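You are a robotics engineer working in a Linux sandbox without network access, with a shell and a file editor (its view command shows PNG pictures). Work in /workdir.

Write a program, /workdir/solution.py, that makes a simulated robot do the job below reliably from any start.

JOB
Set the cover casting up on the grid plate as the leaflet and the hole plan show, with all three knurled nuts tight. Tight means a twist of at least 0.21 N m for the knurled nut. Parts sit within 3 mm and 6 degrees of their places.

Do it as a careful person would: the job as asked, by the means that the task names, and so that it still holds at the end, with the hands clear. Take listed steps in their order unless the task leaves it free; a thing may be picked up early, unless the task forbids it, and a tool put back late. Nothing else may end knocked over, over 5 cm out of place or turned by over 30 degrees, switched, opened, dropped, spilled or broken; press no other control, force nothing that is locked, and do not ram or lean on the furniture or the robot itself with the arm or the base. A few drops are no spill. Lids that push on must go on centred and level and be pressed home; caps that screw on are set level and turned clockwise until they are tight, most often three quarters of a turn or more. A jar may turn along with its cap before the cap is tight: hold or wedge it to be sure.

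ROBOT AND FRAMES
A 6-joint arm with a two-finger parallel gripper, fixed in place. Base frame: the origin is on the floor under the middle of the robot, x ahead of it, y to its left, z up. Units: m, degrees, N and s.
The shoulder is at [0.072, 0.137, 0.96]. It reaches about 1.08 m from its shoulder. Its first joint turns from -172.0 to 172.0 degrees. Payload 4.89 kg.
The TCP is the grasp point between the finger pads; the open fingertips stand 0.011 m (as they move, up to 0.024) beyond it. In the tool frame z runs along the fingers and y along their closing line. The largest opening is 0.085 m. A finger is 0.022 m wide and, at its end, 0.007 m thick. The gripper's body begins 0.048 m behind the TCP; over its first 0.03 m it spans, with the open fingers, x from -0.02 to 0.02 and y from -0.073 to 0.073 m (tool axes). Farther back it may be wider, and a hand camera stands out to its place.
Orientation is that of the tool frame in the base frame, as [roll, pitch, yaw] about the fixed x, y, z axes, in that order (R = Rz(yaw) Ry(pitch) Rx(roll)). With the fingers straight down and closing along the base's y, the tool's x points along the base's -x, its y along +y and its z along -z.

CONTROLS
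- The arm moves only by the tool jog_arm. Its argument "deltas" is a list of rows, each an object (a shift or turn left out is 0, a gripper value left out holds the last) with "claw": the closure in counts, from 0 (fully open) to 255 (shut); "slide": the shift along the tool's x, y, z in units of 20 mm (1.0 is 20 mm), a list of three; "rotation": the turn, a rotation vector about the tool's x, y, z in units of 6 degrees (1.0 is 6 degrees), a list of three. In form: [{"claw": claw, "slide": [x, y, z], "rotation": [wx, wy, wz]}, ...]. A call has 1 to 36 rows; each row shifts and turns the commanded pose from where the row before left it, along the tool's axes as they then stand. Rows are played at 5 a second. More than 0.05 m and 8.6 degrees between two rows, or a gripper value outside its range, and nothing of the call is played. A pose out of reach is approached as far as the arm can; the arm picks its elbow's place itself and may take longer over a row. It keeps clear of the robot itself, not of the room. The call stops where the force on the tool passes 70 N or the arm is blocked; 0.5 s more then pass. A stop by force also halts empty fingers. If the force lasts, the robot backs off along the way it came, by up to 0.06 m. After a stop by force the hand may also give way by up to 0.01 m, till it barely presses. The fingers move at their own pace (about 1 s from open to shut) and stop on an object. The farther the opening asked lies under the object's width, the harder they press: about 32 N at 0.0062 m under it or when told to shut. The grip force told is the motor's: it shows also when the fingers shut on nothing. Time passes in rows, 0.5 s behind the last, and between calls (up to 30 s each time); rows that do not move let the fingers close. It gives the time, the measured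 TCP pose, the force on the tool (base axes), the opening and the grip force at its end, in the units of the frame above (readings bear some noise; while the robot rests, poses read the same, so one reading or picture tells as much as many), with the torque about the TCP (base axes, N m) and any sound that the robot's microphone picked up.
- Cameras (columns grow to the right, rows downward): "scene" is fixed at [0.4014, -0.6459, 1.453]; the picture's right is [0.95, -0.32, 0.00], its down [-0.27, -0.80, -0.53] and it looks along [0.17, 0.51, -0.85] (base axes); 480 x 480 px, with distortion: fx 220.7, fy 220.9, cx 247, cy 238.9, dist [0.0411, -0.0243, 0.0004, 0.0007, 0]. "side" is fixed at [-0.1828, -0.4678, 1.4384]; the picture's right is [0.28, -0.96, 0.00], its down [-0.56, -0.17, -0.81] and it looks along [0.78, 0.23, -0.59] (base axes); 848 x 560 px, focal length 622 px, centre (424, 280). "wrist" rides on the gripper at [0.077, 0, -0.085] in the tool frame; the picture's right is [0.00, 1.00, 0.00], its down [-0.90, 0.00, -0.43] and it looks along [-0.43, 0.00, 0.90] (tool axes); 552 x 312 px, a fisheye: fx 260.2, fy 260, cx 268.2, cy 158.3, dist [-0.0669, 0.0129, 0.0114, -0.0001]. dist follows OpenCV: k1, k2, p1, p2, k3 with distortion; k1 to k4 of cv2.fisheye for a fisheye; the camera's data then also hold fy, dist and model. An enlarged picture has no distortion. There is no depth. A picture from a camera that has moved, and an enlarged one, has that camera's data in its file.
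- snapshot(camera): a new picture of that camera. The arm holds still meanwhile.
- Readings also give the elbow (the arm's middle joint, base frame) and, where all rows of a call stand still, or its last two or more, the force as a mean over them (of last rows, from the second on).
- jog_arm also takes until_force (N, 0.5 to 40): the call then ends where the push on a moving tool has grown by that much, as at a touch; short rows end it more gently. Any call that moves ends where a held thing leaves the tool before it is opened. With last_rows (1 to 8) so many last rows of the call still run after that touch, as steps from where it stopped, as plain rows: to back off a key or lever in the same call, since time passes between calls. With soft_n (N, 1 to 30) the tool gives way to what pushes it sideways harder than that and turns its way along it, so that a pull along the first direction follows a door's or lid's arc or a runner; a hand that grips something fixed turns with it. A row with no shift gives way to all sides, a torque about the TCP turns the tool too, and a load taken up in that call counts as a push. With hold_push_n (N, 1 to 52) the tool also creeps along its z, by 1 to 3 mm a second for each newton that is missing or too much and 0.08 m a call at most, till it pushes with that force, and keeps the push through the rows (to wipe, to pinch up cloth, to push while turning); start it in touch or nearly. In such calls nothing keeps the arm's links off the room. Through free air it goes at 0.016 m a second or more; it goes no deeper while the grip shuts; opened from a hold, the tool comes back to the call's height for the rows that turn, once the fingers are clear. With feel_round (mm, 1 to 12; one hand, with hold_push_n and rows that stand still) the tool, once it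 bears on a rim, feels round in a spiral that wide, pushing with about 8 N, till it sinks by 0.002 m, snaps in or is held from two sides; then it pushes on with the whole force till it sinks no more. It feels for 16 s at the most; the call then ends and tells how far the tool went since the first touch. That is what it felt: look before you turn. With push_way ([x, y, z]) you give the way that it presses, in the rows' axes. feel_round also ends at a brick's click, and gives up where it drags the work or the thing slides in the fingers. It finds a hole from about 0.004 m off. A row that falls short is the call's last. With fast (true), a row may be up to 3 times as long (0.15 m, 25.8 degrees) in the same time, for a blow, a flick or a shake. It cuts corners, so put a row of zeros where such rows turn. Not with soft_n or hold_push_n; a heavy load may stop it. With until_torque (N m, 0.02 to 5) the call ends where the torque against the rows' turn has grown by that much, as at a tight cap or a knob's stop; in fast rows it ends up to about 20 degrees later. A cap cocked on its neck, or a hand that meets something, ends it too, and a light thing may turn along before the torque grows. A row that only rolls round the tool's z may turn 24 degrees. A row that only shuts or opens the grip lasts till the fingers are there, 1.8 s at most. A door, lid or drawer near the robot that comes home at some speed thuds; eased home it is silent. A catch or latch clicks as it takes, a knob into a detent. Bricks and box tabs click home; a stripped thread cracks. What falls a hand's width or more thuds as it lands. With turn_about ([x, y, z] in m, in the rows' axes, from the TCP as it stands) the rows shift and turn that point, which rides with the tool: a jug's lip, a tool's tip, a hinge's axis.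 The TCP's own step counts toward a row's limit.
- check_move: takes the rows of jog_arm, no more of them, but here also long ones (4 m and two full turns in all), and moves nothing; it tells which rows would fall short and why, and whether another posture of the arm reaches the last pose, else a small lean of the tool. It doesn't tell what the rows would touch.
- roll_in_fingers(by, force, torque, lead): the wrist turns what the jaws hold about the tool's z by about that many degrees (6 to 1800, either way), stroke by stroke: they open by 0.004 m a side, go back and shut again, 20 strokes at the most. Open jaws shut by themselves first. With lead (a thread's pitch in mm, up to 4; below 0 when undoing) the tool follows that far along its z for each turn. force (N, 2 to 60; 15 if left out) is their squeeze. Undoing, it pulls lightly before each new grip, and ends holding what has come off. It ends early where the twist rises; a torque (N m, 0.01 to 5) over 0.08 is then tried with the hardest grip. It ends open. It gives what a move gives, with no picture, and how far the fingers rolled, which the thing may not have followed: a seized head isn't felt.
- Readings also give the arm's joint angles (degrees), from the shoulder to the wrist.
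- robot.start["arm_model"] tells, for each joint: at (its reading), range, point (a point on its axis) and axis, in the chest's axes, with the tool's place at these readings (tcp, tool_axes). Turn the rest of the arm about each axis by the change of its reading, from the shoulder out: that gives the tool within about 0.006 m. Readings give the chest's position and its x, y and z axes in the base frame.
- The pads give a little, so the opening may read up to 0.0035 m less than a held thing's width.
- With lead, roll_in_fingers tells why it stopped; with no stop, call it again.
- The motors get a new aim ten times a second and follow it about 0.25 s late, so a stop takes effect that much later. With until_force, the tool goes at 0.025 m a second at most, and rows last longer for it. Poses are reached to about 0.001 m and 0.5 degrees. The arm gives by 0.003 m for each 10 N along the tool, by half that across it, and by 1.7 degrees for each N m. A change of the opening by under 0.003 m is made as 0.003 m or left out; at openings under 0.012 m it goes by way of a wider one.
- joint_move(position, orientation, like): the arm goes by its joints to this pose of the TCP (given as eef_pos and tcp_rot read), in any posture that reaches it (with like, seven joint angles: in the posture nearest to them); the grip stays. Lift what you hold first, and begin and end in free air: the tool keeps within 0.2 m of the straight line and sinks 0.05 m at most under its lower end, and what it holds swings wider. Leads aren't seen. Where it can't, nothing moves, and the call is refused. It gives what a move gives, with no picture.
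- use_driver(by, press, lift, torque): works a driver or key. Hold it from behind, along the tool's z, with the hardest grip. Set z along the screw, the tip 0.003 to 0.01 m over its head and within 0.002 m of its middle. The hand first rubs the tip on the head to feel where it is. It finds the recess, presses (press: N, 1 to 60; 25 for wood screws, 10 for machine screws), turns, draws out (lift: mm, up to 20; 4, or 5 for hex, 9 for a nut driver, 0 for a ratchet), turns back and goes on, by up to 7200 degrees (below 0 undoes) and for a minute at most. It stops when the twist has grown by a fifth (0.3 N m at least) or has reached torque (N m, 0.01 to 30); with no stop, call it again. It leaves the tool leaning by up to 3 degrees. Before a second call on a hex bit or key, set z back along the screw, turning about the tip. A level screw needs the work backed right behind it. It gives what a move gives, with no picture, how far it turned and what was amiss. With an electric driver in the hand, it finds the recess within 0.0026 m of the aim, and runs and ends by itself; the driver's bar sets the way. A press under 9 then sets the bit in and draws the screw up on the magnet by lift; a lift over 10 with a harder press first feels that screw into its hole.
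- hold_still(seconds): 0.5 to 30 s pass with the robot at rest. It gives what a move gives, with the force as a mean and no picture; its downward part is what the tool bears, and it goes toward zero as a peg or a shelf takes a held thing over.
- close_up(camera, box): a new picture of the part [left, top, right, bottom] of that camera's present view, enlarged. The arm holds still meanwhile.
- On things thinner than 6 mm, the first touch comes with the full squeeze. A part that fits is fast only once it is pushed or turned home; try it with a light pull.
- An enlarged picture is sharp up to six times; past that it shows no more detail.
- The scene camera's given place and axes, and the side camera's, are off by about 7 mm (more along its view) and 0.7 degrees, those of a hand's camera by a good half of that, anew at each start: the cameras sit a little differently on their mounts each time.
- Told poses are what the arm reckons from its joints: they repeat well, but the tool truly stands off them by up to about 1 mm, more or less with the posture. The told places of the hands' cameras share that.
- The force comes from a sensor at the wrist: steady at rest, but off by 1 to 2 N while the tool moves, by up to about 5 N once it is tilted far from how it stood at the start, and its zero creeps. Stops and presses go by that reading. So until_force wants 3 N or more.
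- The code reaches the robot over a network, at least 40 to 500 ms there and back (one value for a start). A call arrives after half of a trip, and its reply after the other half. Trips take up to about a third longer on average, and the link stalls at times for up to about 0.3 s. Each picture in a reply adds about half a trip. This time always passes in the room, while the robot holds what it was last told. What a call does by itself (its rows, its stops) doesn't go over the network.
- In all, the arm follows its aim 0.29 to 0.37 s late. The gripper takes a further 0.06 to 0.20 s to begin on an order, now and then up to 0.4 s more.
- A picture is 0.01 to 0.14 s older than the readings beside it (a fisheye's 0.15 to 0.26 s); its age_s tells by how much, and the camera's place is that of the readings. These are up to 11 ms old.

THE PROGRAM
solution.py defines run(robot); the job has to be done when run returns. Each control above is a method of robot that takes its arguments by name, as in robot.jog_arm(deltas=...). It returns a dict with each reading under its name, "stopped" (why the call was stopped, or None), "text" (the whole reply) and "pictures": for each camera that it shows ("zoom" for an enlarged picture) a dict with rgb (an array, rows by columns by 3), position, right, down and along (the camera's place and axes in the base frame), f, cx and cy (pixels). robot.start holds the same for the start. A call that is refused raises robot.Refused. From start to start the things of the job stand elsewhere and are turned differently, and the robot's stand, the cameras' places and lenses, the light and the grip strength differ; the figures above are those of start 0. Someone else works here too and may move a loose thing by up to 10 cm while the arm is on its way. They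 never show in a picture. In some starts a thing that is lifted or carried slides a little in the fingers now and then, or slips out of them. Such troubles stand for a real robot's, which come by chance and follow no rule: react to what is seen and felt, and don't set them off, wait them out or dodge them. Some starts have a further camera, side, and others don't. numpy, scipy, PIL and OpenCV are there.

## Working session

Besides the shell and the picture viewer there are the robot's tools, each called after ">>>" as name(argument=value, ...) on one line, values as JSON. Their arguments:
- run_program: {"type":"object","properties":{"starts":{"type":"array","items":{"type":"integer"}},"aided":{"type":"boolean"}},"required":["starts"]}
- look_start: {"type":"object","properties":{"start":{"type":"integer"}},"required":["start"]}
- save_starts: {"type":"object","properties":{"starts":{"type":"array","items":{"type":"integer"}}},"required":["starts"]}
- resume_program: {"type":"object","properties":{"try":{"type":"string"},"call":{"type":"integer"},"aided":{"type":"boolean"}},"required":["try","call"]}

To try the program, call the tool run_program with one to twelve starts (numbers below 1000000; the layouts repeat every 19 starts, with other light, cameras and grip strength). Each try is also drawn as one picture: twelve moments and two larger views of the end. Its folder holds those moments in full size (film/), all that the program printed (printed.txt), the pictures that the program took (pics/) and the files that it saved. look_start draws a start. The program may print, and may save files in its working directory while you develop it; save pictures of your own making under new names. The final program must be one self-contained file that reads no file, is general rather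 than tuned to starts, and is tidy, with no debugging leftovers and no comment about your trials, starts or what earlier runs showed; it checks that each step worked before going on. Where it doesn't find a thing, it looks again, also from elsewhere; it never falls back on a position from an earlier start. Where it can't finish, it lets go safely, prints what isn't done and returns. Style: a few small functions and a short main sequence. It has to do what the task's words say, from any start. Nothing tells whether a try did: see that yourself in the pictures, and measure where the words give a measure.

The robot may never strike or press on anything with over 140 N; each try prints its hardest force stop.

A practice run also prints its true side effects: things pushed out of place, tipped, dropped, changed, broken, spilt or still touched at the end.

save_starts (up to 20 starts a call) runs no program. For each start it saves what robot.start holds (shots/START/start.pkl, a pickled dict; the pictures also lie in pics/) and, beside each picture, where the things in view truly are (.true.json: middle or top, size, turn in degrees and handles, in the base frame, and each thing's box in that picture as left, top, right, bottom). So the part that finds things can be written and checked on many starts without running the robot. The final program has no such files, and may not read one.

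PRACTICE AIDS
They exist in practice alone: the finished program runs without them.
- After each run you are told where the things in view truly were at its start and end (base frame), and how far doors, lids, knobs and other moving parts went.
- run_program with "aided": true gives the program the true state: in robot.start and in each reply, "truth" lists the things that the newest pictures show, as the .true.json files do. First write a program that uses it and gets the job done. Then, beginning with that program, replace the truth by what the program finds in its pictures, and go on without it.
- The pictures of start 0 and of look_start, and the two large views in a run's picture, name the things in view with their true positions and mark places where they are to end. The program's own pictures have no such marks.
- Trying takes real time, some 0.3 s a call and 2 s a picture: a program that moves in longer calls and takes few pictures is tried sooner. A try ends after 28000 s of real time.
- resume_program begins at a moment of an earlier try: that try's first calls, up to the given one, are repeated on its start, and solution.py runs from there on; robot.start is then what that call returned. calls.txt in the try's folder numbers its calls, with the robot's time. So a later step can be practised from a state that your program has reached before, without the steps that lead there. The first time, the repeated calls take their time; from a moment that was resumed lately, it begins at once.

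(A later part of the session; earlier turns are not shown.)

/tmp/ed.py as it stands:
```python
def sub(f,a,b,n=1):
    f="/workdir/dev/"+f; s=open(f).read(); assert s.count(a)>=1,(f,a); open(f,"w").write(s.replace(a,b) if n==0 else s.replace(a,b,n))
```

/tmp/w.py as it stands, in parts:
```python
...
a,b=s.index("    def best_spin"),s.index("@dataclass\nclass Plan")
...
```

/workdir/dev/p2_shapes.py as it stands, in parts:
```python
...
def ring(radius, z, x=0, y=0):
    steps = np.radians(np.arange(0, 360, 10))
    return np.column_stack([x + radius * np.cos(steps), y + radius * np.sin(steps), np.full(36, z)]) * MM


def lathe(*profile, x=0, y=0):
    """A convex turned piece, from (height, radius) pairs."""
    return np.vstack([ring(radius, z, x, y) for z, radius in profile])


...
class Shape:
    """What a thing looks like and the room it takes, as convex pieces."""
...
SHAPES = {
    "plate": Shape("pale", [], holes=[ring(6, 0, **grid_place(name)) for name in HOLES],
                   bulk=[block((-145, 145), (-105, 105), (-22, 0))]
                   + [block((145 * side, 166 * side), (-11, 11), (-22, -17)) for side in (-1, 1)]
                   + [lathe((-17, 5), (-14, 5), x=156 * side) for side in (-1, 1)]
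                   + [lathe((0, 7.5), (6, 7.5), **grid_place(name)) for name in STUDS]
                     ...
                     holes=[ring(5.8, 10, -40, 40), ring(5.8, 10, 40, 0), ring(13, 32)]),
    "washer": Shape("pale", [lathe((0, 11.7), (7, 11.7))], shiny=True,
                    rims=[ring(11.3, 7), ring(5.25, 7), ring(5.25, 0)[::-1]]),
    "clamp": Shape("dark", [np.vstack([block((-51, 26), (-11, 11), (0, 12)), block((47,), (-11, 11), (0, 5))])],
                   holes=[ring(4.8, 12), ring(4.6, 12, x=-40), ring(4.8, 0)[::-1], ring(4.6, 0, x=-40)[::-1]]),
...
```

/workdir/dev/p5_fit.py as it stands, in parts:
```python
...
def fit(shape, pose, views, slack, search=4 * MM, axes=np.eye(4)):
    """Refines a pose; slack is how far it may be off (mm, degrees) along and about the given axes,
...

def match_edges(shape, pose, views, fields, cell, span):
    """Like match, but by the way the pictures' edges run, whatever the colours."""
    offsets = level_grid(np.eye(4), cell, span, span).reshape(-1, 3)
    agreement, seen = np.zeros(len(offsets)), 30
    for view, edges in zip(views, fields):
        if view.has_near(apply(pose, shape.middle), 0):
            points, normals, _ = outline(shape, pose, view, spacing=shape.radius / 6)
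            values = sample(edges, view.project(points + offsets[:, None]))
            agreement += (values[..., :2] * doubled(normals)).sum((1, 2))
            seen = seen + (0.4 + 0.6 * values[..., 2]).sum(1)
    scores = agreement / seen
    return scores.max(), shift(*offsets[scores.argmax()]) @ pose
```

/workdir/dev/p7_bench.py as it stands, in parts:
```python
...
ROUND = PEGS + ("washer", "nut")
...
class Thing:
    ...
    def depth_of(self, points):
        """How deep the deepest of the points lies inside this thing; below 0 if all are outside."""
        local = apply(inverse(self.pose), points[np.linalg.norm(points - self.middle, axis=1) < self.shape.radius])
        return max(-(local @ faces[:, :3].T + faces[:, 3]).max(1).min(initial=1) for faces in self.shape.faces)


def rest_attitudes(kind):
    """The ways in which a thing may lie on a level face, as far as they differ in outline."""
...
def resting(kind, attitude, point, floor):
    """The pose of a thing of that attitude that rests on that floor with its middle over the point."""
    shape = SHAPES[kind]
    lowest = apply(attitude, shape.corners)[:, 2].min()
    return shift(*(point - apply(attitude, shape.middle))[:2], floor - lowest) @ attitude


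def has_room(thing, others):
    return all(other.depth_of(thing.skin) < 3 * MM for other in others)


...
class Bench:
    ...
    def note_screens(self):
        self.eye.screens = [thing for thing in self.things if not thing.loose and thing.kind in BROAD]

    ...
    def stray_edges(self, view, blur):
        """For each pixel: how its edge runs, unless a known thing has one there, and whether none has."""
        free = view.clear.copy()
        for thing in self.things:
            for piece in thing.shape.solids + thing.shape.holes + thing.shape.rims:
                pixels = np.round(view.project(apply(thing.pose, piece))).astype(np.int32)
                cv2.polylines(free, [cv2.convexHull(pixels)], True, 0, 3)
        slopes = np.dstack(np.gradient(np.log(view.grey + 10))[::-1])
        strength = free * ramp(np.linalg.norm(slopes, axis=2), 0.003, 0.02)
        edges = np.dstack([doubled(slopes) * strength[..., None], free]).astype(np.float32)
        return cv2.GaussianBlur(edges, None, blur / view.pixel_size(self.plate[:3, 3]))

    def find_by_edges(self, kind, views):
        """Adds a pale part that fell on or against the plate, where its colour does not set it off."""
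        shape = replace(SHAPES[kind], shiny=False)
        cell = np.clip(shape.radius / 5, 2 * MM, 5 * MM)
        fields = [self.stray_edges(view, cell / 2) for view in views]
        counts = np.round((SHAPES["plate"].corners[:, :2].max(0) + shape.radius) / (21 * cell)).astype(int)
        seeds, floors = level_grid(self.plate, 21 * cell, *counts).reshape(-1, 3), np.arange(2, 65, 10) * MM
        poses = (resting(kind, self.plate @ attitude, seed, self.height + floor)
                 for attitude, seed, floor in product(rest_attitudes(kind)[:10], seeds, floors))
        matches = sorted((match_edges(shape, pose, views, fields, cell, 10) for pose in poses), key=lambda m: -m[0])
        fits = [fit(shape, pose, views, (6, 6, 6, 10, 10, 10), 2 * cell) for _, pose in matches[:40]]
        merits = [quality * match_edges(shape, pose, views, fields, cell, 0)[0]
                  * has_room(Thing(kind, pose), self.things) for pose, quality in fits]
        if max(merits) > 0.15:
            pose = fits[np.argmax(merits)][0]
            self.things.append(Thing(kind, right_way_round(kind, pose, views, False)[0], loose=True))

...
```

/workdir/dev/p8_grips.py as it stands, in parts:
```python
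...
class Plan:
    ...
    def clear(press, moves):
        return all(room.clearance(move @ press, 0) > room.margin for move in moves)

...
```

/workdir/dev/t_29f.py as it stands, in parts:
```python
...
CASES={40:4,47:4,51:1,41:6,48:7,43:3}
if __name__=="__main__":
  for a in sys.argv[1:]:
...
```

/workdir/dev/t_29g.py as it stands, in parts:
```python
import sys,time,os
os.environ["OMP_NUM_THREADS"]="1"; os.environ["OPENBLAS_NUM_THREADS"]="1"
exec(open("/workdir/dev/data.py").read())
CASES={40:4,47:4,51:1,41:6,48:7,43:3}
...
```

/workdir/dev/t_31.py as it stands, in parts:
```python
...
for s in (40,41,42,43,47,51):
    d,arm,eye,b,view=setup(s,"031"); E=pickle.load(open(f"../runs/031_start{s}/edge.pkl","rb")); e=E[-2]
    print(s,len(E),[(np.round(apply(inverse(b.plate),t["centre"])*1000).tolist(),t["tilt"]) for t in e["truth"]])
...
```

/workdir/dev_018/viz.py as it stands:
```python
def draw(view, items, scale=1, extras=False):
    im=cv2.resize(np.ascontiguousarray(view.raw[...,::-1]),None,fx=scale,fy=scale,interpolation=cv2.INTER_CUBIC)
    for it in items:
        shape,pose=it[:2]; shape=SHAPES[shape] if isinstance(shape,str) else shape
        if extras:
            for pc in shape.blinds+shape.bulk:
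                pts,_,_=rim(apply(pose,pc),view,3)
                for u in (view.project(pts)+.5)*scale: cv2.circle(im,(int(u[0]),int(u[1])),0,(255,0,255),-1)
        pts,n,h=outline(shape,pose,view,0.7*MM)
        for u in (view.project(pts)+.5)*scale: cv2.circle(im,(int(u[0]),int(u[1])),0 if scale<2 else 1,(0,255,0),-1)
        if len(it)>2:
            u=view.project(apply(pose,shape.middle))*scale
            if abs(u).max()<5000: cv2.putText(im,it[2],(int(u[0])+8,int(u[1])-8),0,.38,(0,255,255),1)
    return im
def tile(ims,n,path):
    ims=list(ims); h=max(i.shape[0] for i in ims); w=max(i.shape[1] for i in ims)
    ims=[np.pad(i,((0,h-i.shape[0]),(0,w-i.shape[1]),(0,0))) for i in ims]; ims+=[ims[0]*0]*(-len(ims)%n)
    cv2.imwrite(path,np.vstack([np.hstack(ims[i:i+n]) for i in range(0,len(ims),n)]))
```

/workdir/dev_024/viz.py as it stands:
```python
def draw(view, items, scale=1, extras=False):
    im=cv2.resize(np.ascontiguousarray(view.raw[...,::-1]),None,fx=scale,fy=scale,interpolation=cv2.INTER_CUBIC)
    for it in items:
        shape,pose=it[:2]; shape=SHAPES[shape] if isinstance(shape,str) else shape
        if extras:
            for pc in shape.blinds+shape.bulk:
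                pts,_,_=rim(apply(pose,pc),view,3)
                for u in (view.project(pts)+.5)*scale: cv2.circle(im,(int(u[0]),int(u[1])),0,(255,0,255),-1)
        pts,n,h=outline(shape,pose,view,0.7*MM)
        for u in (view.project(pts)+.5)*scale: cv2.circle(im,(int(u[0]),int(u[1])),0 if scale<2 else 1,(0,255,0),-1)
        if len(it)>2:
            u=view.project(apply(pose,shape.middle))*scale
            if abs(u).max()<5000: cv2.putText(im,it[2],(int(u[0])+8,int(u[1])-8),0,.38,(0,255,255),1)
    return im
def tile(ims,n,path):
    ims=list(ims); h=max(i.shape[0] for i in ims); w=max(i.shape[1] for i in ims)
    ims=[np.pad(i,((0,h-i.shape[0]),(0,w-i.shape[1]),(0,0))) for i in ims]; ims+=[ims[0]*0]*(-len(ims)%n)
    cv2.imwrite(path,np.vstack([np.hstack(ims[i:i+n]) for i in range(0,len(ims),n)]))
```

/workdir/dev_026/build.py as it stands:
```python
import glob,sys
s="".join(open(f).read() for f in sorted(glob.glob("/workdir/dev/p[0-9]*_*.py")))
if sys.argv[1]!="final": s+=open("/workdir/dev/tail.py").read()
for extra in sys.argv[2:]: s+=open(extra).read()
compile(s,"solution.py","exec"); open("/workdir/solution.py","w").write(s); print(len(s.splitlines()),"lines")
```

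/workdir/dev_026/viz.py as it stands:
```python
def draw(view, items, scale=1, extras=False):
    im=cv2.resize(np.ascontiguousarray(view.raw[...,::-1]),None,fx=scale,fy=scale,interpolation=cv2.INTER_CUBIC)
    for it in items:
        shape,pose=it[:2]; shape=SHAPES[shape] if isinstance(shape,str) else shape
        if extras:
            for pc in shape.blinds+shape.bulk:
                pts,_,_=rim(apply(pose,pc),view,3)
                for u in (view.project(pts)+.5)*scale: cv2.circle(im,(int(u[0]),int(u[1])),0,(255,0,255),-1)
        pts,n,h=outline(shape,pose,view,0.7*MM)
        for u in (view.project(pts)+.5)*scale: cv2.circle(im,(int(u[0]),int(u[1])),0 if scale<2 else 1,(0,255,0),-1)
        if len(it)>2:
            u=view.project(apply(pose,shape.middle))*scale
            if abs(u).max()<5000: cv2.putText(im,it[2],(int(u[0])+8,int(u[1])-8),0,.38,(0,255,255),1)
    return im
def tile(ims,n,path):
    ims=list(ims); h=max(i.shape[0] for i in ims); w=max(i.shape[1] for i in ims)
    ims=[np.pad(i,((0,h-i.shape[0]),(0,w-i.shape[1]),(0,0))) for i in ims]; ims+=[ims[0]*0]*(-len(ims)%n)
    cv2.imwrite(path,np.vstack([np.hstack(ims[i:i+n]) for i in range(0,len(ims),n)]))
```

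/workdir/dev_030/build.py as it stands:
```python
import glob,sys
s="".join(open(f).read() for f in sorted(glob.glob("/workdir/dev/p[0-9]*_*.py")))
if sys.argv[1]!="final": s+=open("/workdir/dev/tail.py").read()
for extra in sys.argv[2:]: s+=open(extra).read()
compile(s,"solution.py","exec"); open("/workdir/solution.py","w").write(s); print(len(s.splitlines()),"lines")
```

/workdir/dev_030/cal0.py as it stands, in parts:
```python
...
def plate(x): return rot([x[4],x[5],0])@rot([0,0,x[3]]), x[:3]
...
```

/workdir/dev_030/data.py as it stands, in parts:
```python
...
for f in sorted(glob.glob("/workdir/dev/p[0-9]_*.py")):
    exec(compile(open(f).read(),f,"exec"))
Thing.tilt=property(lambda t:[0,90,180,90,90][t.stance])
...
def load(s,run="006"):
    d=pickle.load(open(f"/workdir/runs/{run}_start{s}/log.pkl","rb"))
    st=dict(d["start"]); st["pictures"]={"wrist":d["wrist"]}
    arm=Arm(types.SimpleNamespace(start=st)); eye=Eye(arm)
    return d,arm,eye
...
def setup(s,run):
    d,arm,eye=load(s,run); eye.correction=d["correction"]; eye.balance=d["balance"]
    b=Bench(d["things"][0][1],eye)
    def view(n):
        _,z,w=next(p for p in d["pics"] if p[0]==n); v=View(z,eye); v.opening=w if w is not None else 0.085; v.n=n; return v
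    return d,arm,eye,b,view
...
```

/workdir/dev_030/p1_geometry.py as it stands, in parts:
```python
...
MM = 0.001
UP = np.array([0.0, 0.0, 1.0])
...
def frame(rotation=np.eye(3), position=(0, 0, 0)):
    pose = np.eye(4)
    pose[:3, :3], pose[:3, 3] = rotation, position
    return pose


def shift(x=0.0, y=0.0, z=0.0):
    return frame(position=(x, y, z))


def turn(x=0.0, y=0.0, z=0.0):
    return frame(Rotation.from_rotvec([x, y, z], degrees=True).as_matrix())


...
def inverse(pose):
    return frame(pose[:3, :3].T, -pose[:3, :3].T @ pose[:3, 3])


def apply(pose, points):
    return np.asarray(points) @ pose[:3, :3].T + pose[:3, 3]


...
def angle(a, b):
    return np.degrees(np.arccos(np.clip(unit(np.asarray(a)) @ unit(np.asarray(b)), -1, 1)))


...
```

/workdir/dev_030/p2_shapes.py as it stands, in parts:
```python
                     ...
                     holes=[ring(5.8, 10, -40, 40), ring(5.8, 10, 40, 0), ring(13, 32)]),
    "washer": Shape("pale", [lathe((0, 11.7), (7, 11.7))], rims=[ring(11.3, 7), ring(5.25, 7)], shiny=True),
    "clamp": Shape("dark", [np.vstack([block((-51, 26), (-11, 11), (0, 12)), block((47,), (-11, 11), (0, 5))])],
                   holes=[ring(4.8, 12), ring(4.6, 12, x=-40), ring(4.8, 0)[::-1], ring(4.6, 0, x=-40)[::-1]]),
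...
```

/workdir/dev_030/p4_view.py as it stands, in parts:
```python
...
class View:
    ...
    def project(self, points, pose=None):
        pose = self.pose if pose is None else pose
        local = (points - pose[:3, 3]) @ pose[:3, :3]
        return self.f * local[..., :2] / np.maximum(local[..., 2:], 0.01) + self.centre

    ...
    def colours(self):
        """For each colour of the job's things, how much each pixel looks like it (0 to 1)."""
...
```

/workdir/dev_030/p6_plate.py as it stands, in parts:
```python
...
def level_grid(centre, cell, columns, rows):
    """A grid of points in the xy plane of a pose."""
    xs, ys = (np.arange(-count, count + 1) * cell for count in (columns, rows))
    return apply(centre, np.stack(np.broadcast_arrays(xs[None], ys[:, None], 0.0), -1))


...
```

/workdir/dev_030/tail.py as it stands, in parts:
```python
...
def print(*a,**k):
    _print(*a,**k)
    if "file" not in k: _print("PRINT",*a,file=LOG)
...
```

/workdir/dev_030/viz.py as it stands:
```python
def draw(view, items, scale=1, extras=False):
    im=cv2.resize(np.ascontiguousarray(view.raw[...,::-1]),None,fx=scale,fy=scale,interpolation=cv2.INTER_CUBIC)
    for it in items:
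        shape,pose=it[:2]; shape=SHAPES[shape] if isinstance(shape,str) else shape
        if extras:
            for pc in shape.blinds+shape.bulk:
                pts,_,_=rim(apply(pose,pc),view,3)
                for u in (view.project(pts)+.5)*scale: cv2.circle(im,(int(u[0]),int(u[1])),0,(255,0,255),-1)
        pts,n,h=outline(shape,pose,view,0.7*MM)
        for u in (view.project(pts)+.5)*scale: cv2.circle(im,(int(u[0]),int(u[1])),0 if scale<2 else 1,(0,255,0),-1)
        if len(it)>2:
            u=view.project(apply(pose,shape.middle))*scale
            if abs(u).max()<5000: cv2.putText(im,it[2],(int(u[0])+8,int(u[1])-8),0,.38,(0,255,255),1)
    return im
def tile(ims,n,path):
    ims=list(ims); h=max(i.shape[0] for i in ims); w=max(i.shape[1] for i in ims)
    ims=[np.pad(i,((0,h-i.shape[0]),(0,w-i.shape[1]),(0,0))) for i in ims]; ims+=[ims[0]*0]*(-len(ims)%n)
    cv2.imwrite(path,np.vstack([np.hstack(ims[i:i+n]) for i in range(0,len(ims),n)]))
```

View /workdir/v/a.jpg

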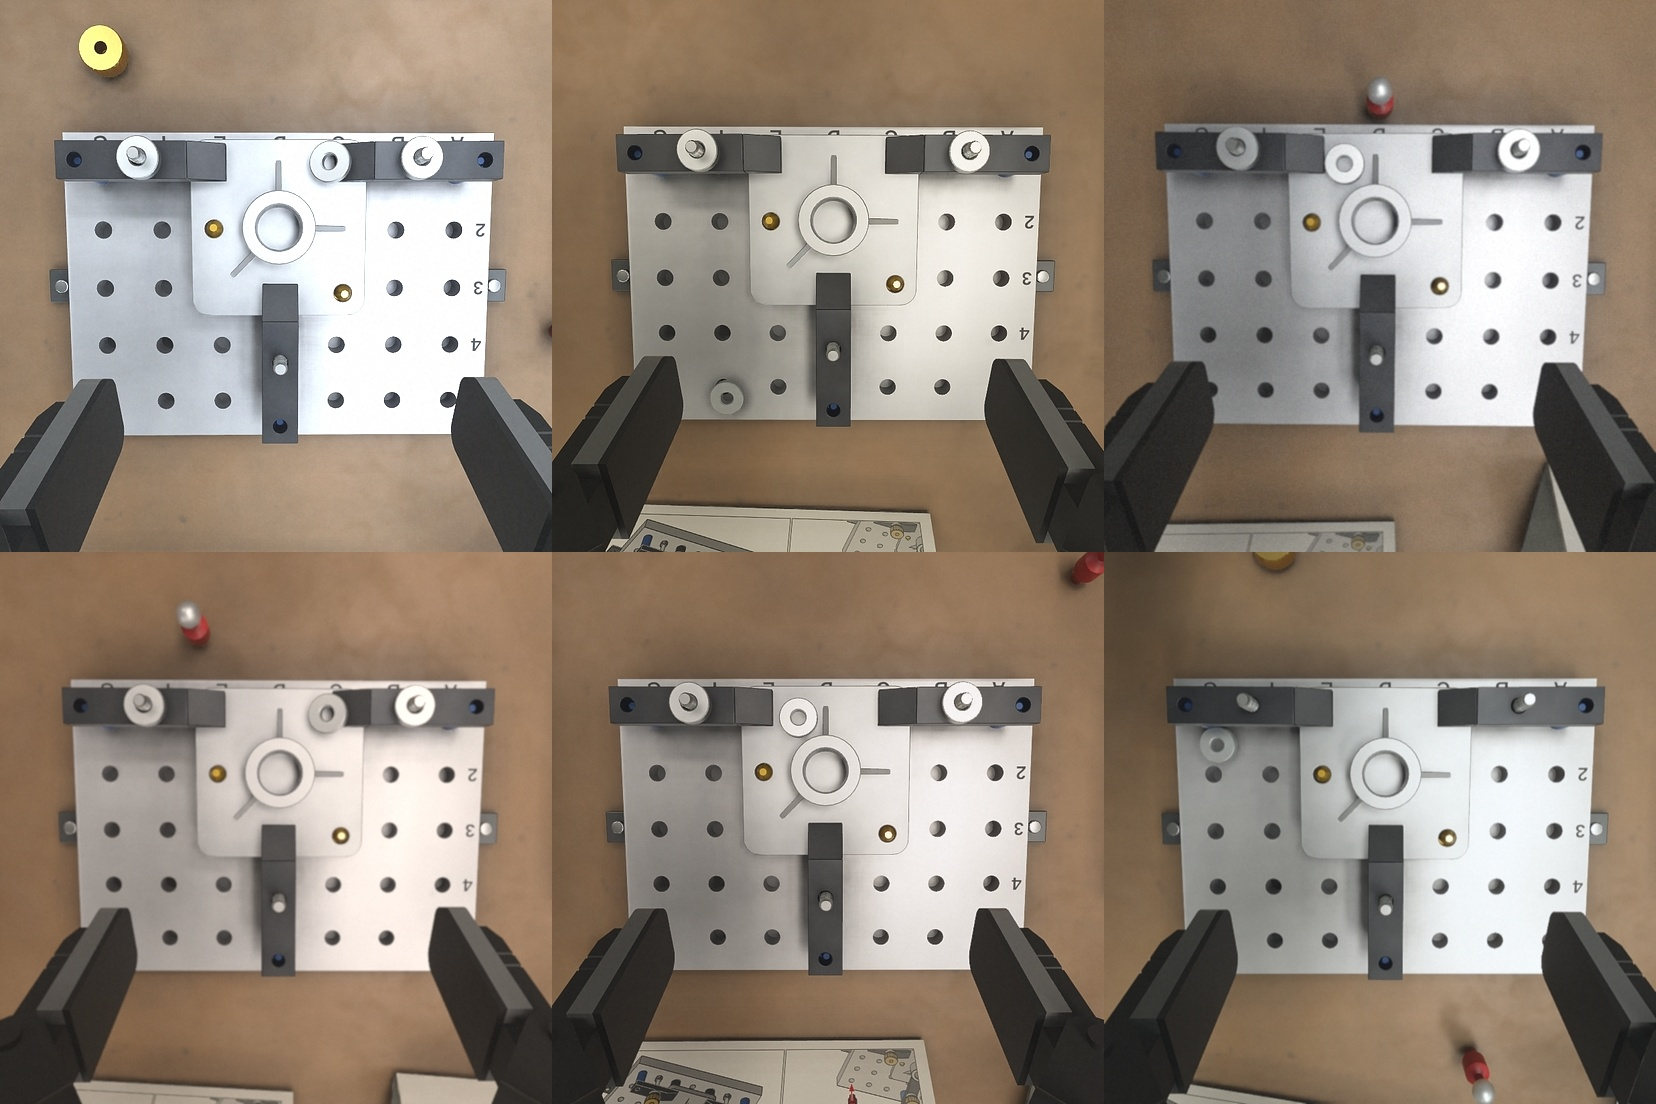

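```bash
cd /workdir/dev; python3 - <<'E'
exec(open("/tmp/ed.py").read())
sub("p7_bench.py",'''        free = view.clear.copy()
        for thing in self.things:
            for piece in thing.shape.solids + thing.shape.holes + thing.shape.rims:
                pixels = np.round(view.project(apply(thing.pose, piece))).astype(np.int32)
                cv2.polylines(free, [cv2.convexHull(pixels)], True, 0, 3)
        slopes''','''        free = np.ones_like(view.clear)
        pieces = [apply(thing.pose, piece) for thing in self.things for piece in thing.shape.solids + thing.shape.holes]
        for piece in sorted(pieces, key=lambda piece: round(piece[:, 2].max(), 3)):
            hull = cv2.convexHull(np.round(view.project(piece)).astype(np.int32))
            cv2.polylines(cv2.fillConvexPoly(free, hull, 1), [hull], True, 0, 3)
        free *= view.clear
        slopes''')
sub("p7_bench.py",'''        """Adds a pale part that fell on or against the plate, where its colour does not set it off."""
        shape = replace(SHAPES[kind], shiny=False)
''','''        """Adds a pale part that lies on or against the plate, where its colour does not set it off."""
        shape = SHAPES[kind]
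''')
sub("p7_bench.py",'''        seeds, floors = level_grid(self.plate, 21 * cell, *counts).reshape(-1, 3), np.arange(2, 65, 10) * MM
        poses = (resting(kind, self.plate @ attitude, seed, self.height + floor)
                 for attitude, seed, floor in product(rest_attitudes(kind)[:10], seeds, floors))
''','''        seeds = level_grid(self.plate, 21 * cell, *counts).reshape(-1, 3)
        yaws, floors = [0] if kind in ROUND else range(0, 90, 10), self.height + np.arange(0, 0.068, 2 * cell)
        poses = (resting(kind, self.plate @ turn(z=yaw), *place) for yaw, *place in product(yaws, seeds, floors))
''')
sub("p2_shapes.py",'''    "washer": Shape("pale", [lathe((0, 11.7), (7, 11.7))], shiny=True,
                    rims=[ring(11.3, 7), ring(5.25, 7), ring(5.25, 0)[::-1]]),
''','''    "washer": Shape("pale", [lathe((0, 11.7), (7, 11.7))], rims=[ring(11.3, 7), ring(5.25, 7)], shiny=True),
''')
E
cat > t_31b.py <<'E'
import sys,time,os
os.environ["OMP_NUM_THREADS"]="1"; os.environ["OPENBLAS_NUM_THREADS"]="1"
src=open("/workdir/dev/data.py").read().replace("exec(compile(open(f).read()","exec(compile(open(f).read().replace('        if max(merits) > ','        self.dbg=(merits,fits)\\n        if max(merits) > ')")
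exec(src)
import cv2; cv2.setNumThreads(1)
def one(a):
    s,k=a; d,arm,eye,b,view=setup(s,"031"); e=pickle.load(open(f"../runs/031_start{s}/edge.pkl","rb"))[k]
    b.things=[Thing(*t) for t in e["things"]]; b.note_screens(); vs=[view(n) for n in e["views"]]; P=inverse(b.plate)
    tr=[t for t in e["truth"] if all(o.kind!=e["kind"] or np.linalg.norm(o.middle-t["centre"])>0.01 for o in b.things)]
    t0=time.time(); n=len(b.things); b.find_by_edges(e["kind"],vs); m,f=b.dbg; i=np.argmax(m); mid=lambda p:apply(P@p,SHAPES[e["kind"]].middle)
    other=max([x for x,(p,_) in zip(m,f) if np.linalg.norm(mid(p)-mid(f[i][0]))>0.012]+[0])
    p=b.things[-1].pose if len(b.things)>n else f[i][0]
    return f"{s}.{k} {e['kind']} {time.time()-t0:.0f}s m {m[i]:.2f} (#{i}) next {other:.2f} {np.round(mid(p)*1000)} {angle(p[:3,2],UP):.0f} | {[(np.round(apply(P,t['centre'])*1000).tolist(),t['tilt']) for t in tr]}"
if __name__=="__main__":
    import multiprocessing as mp
    with mp.Pool(2) as p:
        for r in p.imap(one,[tuple(map(int,a.split("."))) for a in sys.argv[1:]]): print(r,flush=True)
E
timeout 280 python3 t_31b.py 40.1 40.4 41.1 41.2 41.3 42.1 42.5 43.1 43.4 44.1 44.2 45.1 45.2 45.4 47.1 47.5 48.1 48.2 48.4 49.1 49.3 51.1 51.2 44.0 40.0; grep -A14 -m2 "^drag_free" ../runs/031_start51/log.txt | cut -c1-210
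```

```text
40.1 washer 37s m 0.05 (#25) next 0.00 [-43. -78.  49.] 42 | [([-29.0, -79.0, 37.0], 21)]
40.4 washer 32s m 0.05 (#35) next 0.00 [-43. -78.  52.] 33 | [([-29.0, -79.0, 37.0], 21)]
41.1 washer 28s m 0.42 (#1) next 0.00 [ 33. -69.  38.] 21 | [([32.0, -69.0, 37.0], 25)]
41.2 washer 28s m 0.41 (#8) next 0.00 [77. 87.  3.] 3 | [([76.0, 87.0, 2.0], 180)]
41.3 washer 27s m 0.44 (#1) next 0.05 [76. 86.  3.] 2 | [([76.0, 87.0, 2.0], 180)]
42.1 washer 33s m 0.06 (#38) next 0.04 [ 73. -56.   4.] 4 | [([22.0, -74.0, 32.0], 0)]
42.5 washer 30s m 0.04 (#23) next 0.00 [ 34. -56.  34.] 12 | [([22.0, -74.0, 32.0], 0)]
43.1 washer 30s m 0.05 (#31) next 0.00 [137. -82.  13.] 39 | [([-31.0, -77.0, 38.0], 22)]
43.4 washer 29s m 0.07 (#39) next 0.00 [-35. -71.  42.] 31 | [([-31.0, -77.0, 38.0], 21)]
44.1 washer 31s m 0.57 (#8) next 0.07 [-15. -77.  33.] 3 | [([-16.0, -76.0, 32.0], 0)]
44.2 washer 31s m 0.45 (#2) next 0.06 [68.  3.  3.] 1 | [([67.0, 4.0, 2.0], 0)]
45.1 washer 33s m 0.58 (#2) next 0.04 [-13. -81.  33.] 2 | [([-15.0, -82.0, 33.0], 0)]
45.2 washer 28s m 0.00 (#0) next 0.00 [  2. -38.  30.] 8 | [([-383.0, -137.0, -759.0], 180)]
45.4 washer 32s m 0.14 (#21) next 0.00 [106. 133. -25.] 28 | [([-383.0, -137.0, -759.0], 180)]
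47.1 washer 32s m 0.63 (#4) next 0.09 [ 17. -73.  33.] 2 | [([16.0, -73.0, 32.0], 0)]
47.5 washer 31s m 0.63 (#6) next 0.11 [ 17. -73.  33.] 3 | [([16.0, -73.0, 32.0], 0)]
48.1 washer 33s m 0.49 (#0) next 0.15 [85. 12.  3.] 5 | [([84.0, 12.0, 3.0], 0)]
drag_free ('washer',)
  #267 t=742 jog_arm rows=24  pos=[0.698, -0.2137, 0.8821] F=[0.4, -0.1, -0.1] T=[0.03, 0.07, -0.02] w=0.0203 g=0.1 stop=None
  fit #268 washer q=0.59 d=[1.6 0.5 0. ] r=[-0.1  2.2  0.1]
  rivals [(0, 0.27), (1, 0.36), (1, 0.34)]
  #269 t=745 jog_arm rows=3  pos=[0.7014, -0.2131, 0.8411] F=[0.1, -0.5, 0.0] T=[0.07, 0.02, 0.01] w=0.0 g=31.5 stop=None
  #270 t=751 jog_arm rows=25 {'until_force': 3} pos=[0.7022, -0.2136, 0.8072] F=[0.3, 0.0, 1.3] T=[0.08, 0.07, 0.02] w=0.0 g=35.3 stop=None
  #271 t=755 jog_arm rows=17 {'hold_push_n': 5, 'push_way': [0.036643708706556276, 0.0017441561925094979, 0.9993268717148585]} pos=[0.745, -0.2137, 0.7855] F=[-2.8, -0.3, 4.7] T=[0.1, 0.04, -0.02] w=0.0 g=32.7 
  #272 t=757 jog_arm rows=7  pos=[0.7459, -0.2136, 0.8587] F=[-0.1, -0.6, -0.7] T=[0.09, -0.02, -0.01] w=0.0 g=31.8 stop=None
pick washer at [115. -19.  15.] cost 0.7 lean 3/0
  #273 t=774 jog_arm rows=26  pos=[0.7356, -0.2171, 0.8644] F=[0.1, -0.3, -0.7] T=[0.04, 0.0, 0.0] w=0.0318 g=0.1 stop=None
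  fit #274 washer q=0.04 d=[14.2 10.7  0. ] r=[ 0.5  0.8 -6.5]
  rivals []
  TROUBLE in pick : the washer is not where it was
  TROUBLE in install : the washer is not where it was
PRINT washer at B1: the washer is not where it was
--
drag_free ('washer',)
  #293 t=876 jog_arm rows=13  pos=[0.7035, -0.2228, 0.8631] F=[0.1, -0.3, -1.2] T=[0.05, 0.05, -0.02] w=0.0199 g=0.0 stop=None
  fit #294 washer q=0.88 d=[ 0.2 -0.4 -0. ] r=[ 1.7 -1.4 -1.6]
  rivals [(0, 0.23), (1, 0.21), (1, 0.21)]
  #295 t=878 jog_arm rows=3  pos=[0.7034, -0.2245, 0.8231] F=[0.3, -0.6, -1.1] T=[0.1, 0.05, -0.02] w=0.0 g=34.8 stop=None
  #296 t=884 jog_arm rows=25 {'until_force': 3} pos=[0.705, -0.2232, 0.7933] F=[-0.2, -0.4, -0.7] T=[0.08, -0.03, -0.02] w=0.0 g=34.6 stop=stopped in row 23: the force on the tool changed by as much as was aske
  #297 t=888 jog_arm rows=17 {'hold_push_n': 5, 'push_way': [-0.2402280424772637, -0.03218427811140776, 0.9701827971315452]} pos=[0.7114, -0.2674, 0.7724] F=[-0.1, -0.4, -0.8] T=[0.09, 0.01, 0.01] w=0.0 g=34.2 
  #298 t=890 jog_arm rows=7  pos=[0.7111, -0.2674, 0.8479] F=[0.1, -0.5, -1.4] T=[0.08, 0.05, -0.04] w=0.0 g=34.9 stop=None
pick washer at [157. -52.   4.] cost 3.6 lean 5/0
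  #299 t=895 jog_arm rows=16  pos=[0.7062, -0.2571, 0.8617] F=[0.5, -0.4, -0.4] T=[0.04, 0.08, 0.0] w=0.0318 g=0.0 stop=None
  fit #300 washer q=0.07 d=[0.3 4.1 0. ] r=[ 1.1  0.  -3.1]
  rivals []
  TROUBLE in pick : the washer is not where it was
  TROUBLE in install : the washer is not where it was
PRINT washer at B1: the washer is not where it was
```

```bash
cd /workdir/dev; cat > t_31c.py <<'E'
__name__="x"
exec(open("/workdir/dev/t_31b.py").read())
ims=[]
for s,k in ((40,1),(42,1),(43,4)):
    d,arm,eye,b,view=setup(s,"031"); e=pickle.load(open(f"../runs/031_start{s}/edge.pkl","rb"))[k]
    b.things=[Thing(*t) for t in e["things"]]; b.note_screens(); vs=[view(n) for n in e["views"]]; P=inverse(b.plate); sh=SHAPES["washer"]; cell=2.4*MM
    tr=[t for t in e["truth"] if all(o.kind!=e["kind"] or np.linalg.norm(o.middle-t["centre"])>0.01 for o in b.things)][0]
    F=[b.stray_edges(v,cell/2) for v in vs]; pose=shift(*tr["centre"])@shift(z=-0.003)
    sc,p=match_edges(sh,pose,vs,F,cell,2); p2,q=fit(sh,p,vs,(6,6,6,10,10,10),2*cell)
    print(s,"score",round(sc,2),"fit",np.round(apply(P@p2,sh.middle)*1000),round(angle(p2[:3,2],UP)),round(q,2),round(match_edges(sh,p2,vs,F,cell,0)[0],2),[(o.kind,round(o.depth_of(Thing("washer",p2).skin)*1000,1)) for o in b.things if o.depth_of(Thing("washer",p2).skin)>0])
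    print("   on stud",[round(match_edges(sh,o.pose,vs,F,cell,2)[0],2) for o in b.things if o.kind=="washer"])
    for v,f in list(zip(vs,F))[-3:-1]:
        c=v.project(np.array(tr["centre"])).astype(int); w=(slice(c[1]-50,c[1]+50),slice(c[0]-50,c[0]+50))
        ims+=[cv2.resize(np.ascontiguousarray(v.raw[w][...,::-1]),None,fx=3,fy=3),cv2.resize(np.uint8(255*np.dstack([f[w][...,2]*.5,np.linalg.norm(f[w][...,:2],axis=2),f[w][...,2]*0])),None,fx=3,fy=3)]
tile(ims,4,"../v/a.jpg")
E
timeout 100 python3 t_31c.py
```

```text
40 score 0.47 fit [-30. -79.  37.] 16 0.82 0.47 [('clamp', np.float64(0.9))]
   on stud [np.float64(0.34), np.float64(0.27)]
42 score 0.59 fit [ 20. -73.  33.] 2 0.88 0.66 [('casting', np.float64(0.5))]
   on stud [np.float64(0.3), np.float64(0.28)]
43 score 0.5 fit [-30. -76.  37.] 15 0.77 0.53 [('clamp', np.float64(1.4))]
   on stud [np.float64(0.28), np.float64(0.27)]
```

View /workdir/v/a.jpg

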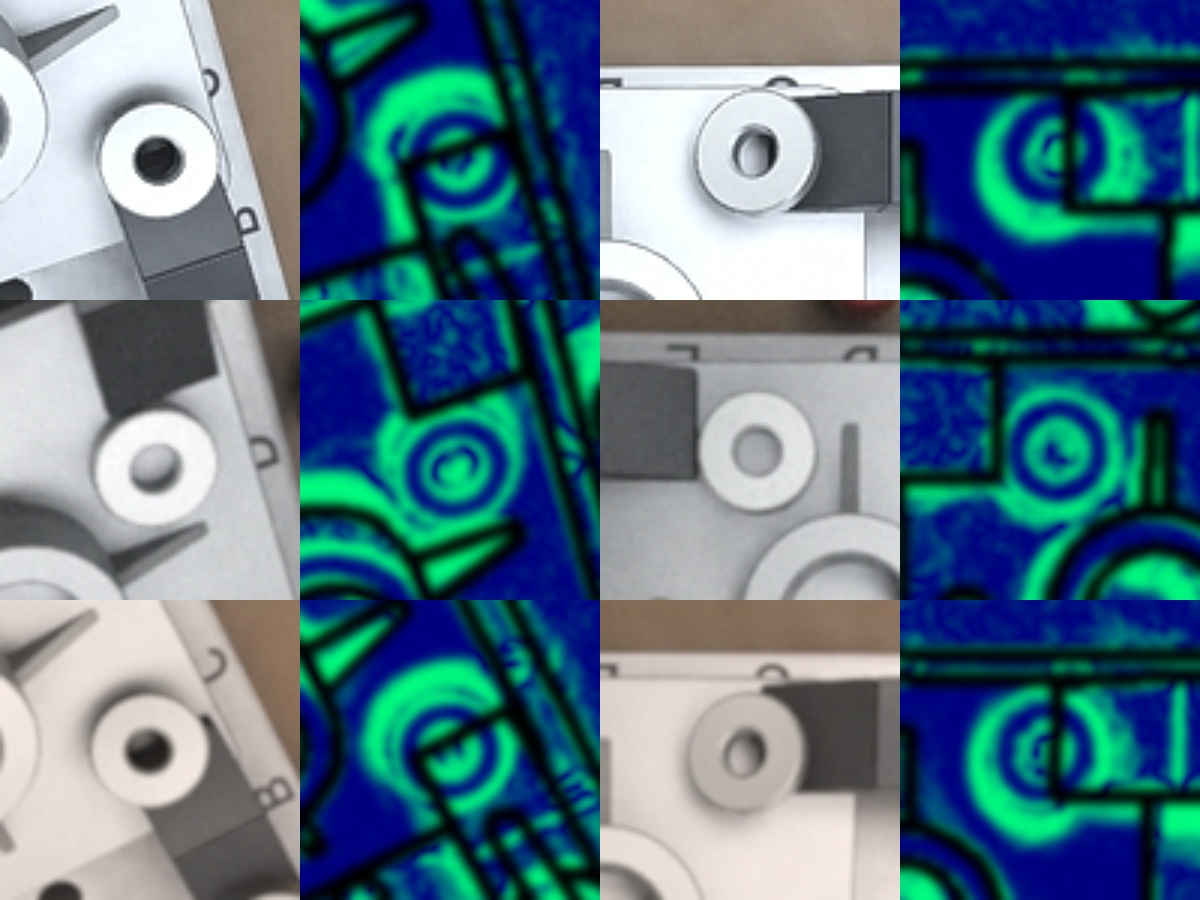

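```bash
cd /workdir/dev; python3 - <<'E'
exec(open("/tmp/ed.py").read())
sub("p5_fit.py",'''def match_edges(shape, pose, views, fields, cell, span):
    """Like match, but by the way the pictures' edges run, whatever the colours."""
    offsets = level_grid(np.eye(4), cell, span, span).reshape(-1, 3)
''','''def match_edges(shape, pose, views, fields, offsets=np.zeros((1, 3))):
    """Like match, but by the way the pictures' edges run, whatever the colours."""
''')
sub("p7_bench.py",'''        matches = sorted((match_edges(shape, pose, views, fields, cell, 10) for pose in poses), key=lambda m: -m[0])
        fits = [fit(shape, pose, views, (6, 6, 6, 10, 10, 10), 2 * cell) for _, pose in matches[:40]]
        merits = [quality * match_edges(shape, pose, views, fields, cell, 0)[0]
                  * has_room(Thing(kind, pose), self.things) for pose, quality in fits]
        if max(merits) > 0.15:
''','''        offsets = level_grid(frame(self.plate[:3, :3]), cell, 10, 10).reshape(-1, 3)
        matches = sorted((match_edges(shape, pose, views, fields, offsets) for pose in poses), key=lambda m: -m[0])
        fits = [fit(shape, pose, views, (6, 6, 6, 10, 10, 10), 2 * cell) for _, pose in matches[:20]]
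        merits = [quality * match_edges(shape, pose, views, fields)[0] * has_room(Thing(kind, pose), self.things)
                  for pose, quality in fits]
        if max(merits) > 0.2:
''')
E
timeout 400 python3 t_31b.py 44.0 40.0 40.1 40.4 42.1 43.1 43.4 41.3 45.2 45.4 48.4 49.1 49.3 51.1 49.0 41.0
```

```text
44.0 casting 67s m 0.32 (#5) next 0.00 [  6. -48.  37.] 24 | [([5.0, -48.0, 36.0], 25)]
40.0 casting 65s m 0.31 (#10) next 0.00 [60. -6. 39.] 19 | [([61.0, -6.0, 36.0], 21)]
40.1 washer 27s m 0.39 (#3) next 0.00 [-30. -79.  37.] 16 | [([-29.0, -79.0, 37.0], 21)]
40.4 washer 24s m 0.41 (#18) next 0.00 [-30. -79.  37.] 16 | [([-29.0, -79.0, 37.0], 21)]
42.1 washer 28s m 0.58 (#6) next 0.00 [ 20. -73.  33.] 2 | [([22.0, -74.0, 32.0], 0)]
43.1 washer 27s m 0.39 (#10) next 0.00 [-30. -76.  38.] 15 | [([-31.0, -77.0, 38.0], 22)]
43.4 washer 25s m 0.42 (#2) next 0.28 [-30. -76.  37.] 16 | [([-31.0, -77.0, 38.0], 21)]
41.3 washer 24s m 0.45 (#2) next 0.00 [76. 86.  3.] 2 | [([76.0, 87.0, 2.0], 180)]
45.2 washer 25s m 0.00 (#0) next 0.00 [  2. -37.  30.] 4 | [([-383.0, -137.0, -759.0], 180)]
45.4 washer 27s m 0.00 (#0) next 0.00 [  3. -38.  31.] 7 | [([-383.0, -137.0, -759.0], 180)]
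48.4 washer 31s m 0.24 (#10) next 0.00 [ 81. -80.  45.] 3 | [([-2450.0, -2138.0, -753.0], 90)]
49.1 washer 29s m 0.49 (#1) next 0.00 [ 32. -60.  37.] 15 | [([31.0, -60.0, 36.0], 18)]
49.3 washer 25s m 0.60 (#2) next 0.40 [101. -86.  45.] 2 | [([101.0, -86.0, 45.0], 0)]
51.1 washer 28s m 0.06 (#12) next 0.00 [ 72. -56.   6.] 3 | [([113.0, -63.0, 11.0], 90)]
49.0 casting 62s m 0.33 (#14) next 0.00 [  5. -46.  45.] 13 | [([4.0, -46.0, 43.0], 14)]
41.0 casting 62s m 0.23 (#5) next 0.00 [131.  18.  15.] 1 | [([130.0, 18.0, 15.0], 0)]
```

```bash
cd /workdir/dev; python3 - <<'E'
exec(open("/tmp/ed.py").read())
sub("p7_bench.py",'''matches[:20]]
        merits = [quality * match_edges(shape, pose, views, fields)[0] * has_room(Thing(kind, pose), self.things)
                  for pose, quality in fits]
        if max(merits) > 0.2:
''','''matches[:30]]
        merits = [quality * match_edges(shape, pose, views, fields)[0] * self.is_new(Thing(kind, pose))
                  for pose, quality in fits]
        if max(merits) > 0.18:
''')
sub("p7_bench.py",'''    def find_by_edges(self''','''    def is_new(self, thing):
        """Whether a candidate is none of the known things, and has room among them."""
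        apart = all(np.linalg.norm(thing.middle - other.middle) > 5 * MM for other in self.things)
        return apart and has_room(thing, self.things)

    def find_by_edges(self''')
E
timeout 200 python3 t_31b.py 41.0 48.4 43.4 48.5 49.3 45.5; python3 build.py final; awk 'length>120' ../solution.py; diff ../dev_030/solution_final.py ../solution.py
```

```text
41.0 casting 70s m 0.23 (#5) next 0.00 [131.  18.  15.] 1 | [([130.0, 18.0, 15.0], 0)]
48.4 washer 31s m 0.00 (#0) next 0.00 [  2. -39.  31.] 8 | [([-2450.0, -2138.0, -753.0], 90)]
43.4 washer 27s m 0.42 (#2) next 0.00 [-30. -76.  37.] 16 | [([-31.0, -77.0, 38.0], 21)]
48.5 washer 27s m 0.00 (#0) next 0.00 [  0. -39.  28.] 8 | [([-2450.0, -2138.0, -753.0], 90)]
49.3 washer 27s m 0.60 (#2) next 0.11 [101. -86.  45.] 2 | [([101.0, -86.0, 45.0], 0)]
45.5 washer 26s m 0.00 (#0) next 0.00 [  3. -37.  30.] 6 | [([-383.0, -137.0, -759.0], 180)]
1589 lines
632a633,651
> def doubled(vectors):
>     """Directions in the picture, in a form that is the same for opposite ones."""
>     x, y = np.moveaxis(unit(vectors), -1, 0)
>     return np.stack([x * x - y * y, 2 * x * y], -1)
> 
> 
> def match_edges(shape, pose, views, fields, offsets=np.zeros((1, 3))):
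>     """Like match, but by the way the pictures' edges run, whatever the colours."""
>     agreement, seen = np.zeros(len(offsets)), 30
>     for view, edges in zip(views, fields):
>         if view.has_near(apply(pose, shape.middle), 0):
>             points, normals, _ = outline(shape, pose, view, spacing=shape.radius / 6)
>             values = sample(edges, view.project(points + offsets[:, None]))
>             agreement += (values[..., :2] * doubled(normals)).sum((1, 2))
>             seen = seen + (0.4 + 0.6 * values[..., 2]).sum(1)
>     scores = agreement / seen
>     return scores.max(), shift(*offsets[scores.argmax()]) @ pose
> 
> 
951a971,1006
>     def stray_edges(self, view, blur):
>         """For each pixel: how its edge runs, unless a known thing has one there, and whether none has."""
>         free = np.ones_like(view.clear)
>         pieces = [apply(thing.pose, piece) for thing in self.things for piece in thing.shape.solids + thing.shape.holes]
>         for piece in sorted(pieces, key=lambda piece: round(piece[:, 2].max(), 3)):
>             hull = cv2.convexHull(np.round(view.project(piece)).astype(np.int32))
>             cv2.polylines(cv2.fillConvexPoly(free, hull, 1), [hull], True, 0, 3)
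>         free *= view.clear
>         slopes = np.dstack(np.gradient(np.log(view.grey + 10))[::-1])
>         strength = free * ramp(np.linalg.norm(slopes, axis=2), 0.003, 0.02)
>         edges = np.dstack([doubled(slopes) * strength[..., None], free]).astype(np.float32)
>         return cv2.GaussianBlur(edges, None, blur / view.pixel_size(self.plate[:3, 3]))
> 
>     def is_new(self, thing):
>         """Whether a candidate is none of the known things, and has room among them."""
>         apart = all(np.linalg.norm(thing.middle - other.middle) > 5 * MM for other in self.things)
>         return apart and has_room(thing, self.things)
> 
>     def find_by_edges(self, kind, views):
>         """Adds a pale part that lies on or against the plate, where its colour does not set it off."""
>         shape = SHAPES[kind]
>         cell = np.clip(shape.radius / 5, 2 * MM, 5 * MM)
>         fields = [self.stray_edges(view, cell / 2) for view in views]
>         counts = np.round((SHAPES["plate"].corners[:, :2].max(0) + shape.radius) / (21 * cell)).astype(int)
>         seeds = level_grid(self.plate, 21 * cell, *counts).reshape(-1, 3)
>         yaws, floors = [0] if kind in ROUND else range(0, 90, 10), self.height + np.arange(0, 0.068, 2 * cell)
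>         poses = (resting(kind, self.plate @ turn(z=yaw), *place) for yaw, *place in product(yaws, seeds, floors))
>         offsets = level_grid(frame(self.plate[:3, :3]), cell, 10, 10).reshape(-1, 3)
>         matches = sorted((match_edges(shape, pose, views, fields, offsets) for pose in poses), key=lambda m: -m[0])
>         fits = [fit(shape, pose, views, (6, 6, 6, 10, 10, 10), 2 * cell) for _, pose in matches[:30]]
>         merits = [quality * match_edges(shape, pose, views, fields)[0] * self.is_new(Thing(kind, pose))
>                   for pose, quality in fits]
>         if max(merits) > 0.18:
>             pose = fits[np.argmax(merits)][0]
>             self.things.append(Thing(kind, right_way_round(kind, pose, views, False)[0], loose=True))
> 
1094c1149,1154
<     return [tool for tool in tools if abs(tool[2, 1]) < 0.2 and tool[2, 2] < -0.5]
---
>     return [tool for tool in tools if abs(tool[2, 1]) < (0.5 if kind == "casting" else 0.2) and tool[2, 2] < -0.5]
> 
> 
> def backed(tool, height):
>     """The tool drawn up by about that much, within the plane between its fingers."""
>     return shift(*height * (UP - tool[2, 1] * tool[:3, 1])) @ tool
1125c1185
<         for pose in [sunk] + [raised(tool, height * MM) for height in WAY_DOWN]:
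---
>         for pose in [sunk] + [backed(tool, height * MM) for height in WAY_DOWN]:
1258,1262c1318,1319
<         plate, close = find_plate(self.arm, self.eye), []
<         for yaw, lean in ((80, 0), (0, 20), (-80, 0)):
<             attitude = fingers_down(heading(plate[:3, 1]) + yaw * 0.85 ** attempt) @ turn(y=lean)
<             self.arm.move(self.arm.within_reach(self.eye.aimed(plate[:3, 3], 0.26, attitude)))
<             close.append(self.eye.shoot(plate[:3, 3], 0.13))
---
>         plate = find_plate(self.arm, self.eye)
>         close = self.look_round(plate, 0.13, attempt, self.arm.move)
1272a1330,1338
>     def look_round(self, plate, radius, attempt, go):
>         """Pictures of that radius of the plate from three sides; each attempt has its own sides."""
>         views = []
>         for yaw, lean in ((80, 0), (0, 20), (-80, 0)):
>             attitude = fingers_down(heading(plate[:3, 1]) + yaw * 0.85 ** attempt) @ turn(y=lean)
>             go(self.arm.within_reach(self.eye.aimed(plate[:3, 3], 0.13 + radius, attitude)))
>             views.append(self.eye.shoot(plate[:3, 3], radius))
>         return views
> 
1282a1349,1355
>     def take_stock(self, lost, attempt):
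>         """Finds the loose parts anew after one of that kind may have fallen."""
>         wide = self.overview(attempt)
>         self.bench.take_stock(wide, lost)
>         if SHAPES[lost].colour == "pale" and self.bench.missing([lost]):
>             self.bench.find_by_edges(lost, wide + self.look_round(self.bench.plate, 0.18, attempt, self.travel))
> 
1319c1392
<             self.travel(raised(plan.take, 0.07), grip.width + PLAY)
---
>             self.travel(backed(plan.take, 0.07), grip.width + PLAY)
1331c1404
<         self.arm.move(raised(take, 0.045))
---
>         self.arm.move(backed(take, 0.045))
1489c1562
<             self.bench.take_stock(self.overview(attempt), lost=placed.kind)
---
>             self.take_stock(placed.kind, attempt)
```

```bash
cd /workdir; rm -rf dev_032; cp -r dev dev_032; cp solution.py dev_032/solution_final.py; grep -nE "open\(|truth|pickle|TEST|/workdir" solution.py
```

```text
(no output)
```

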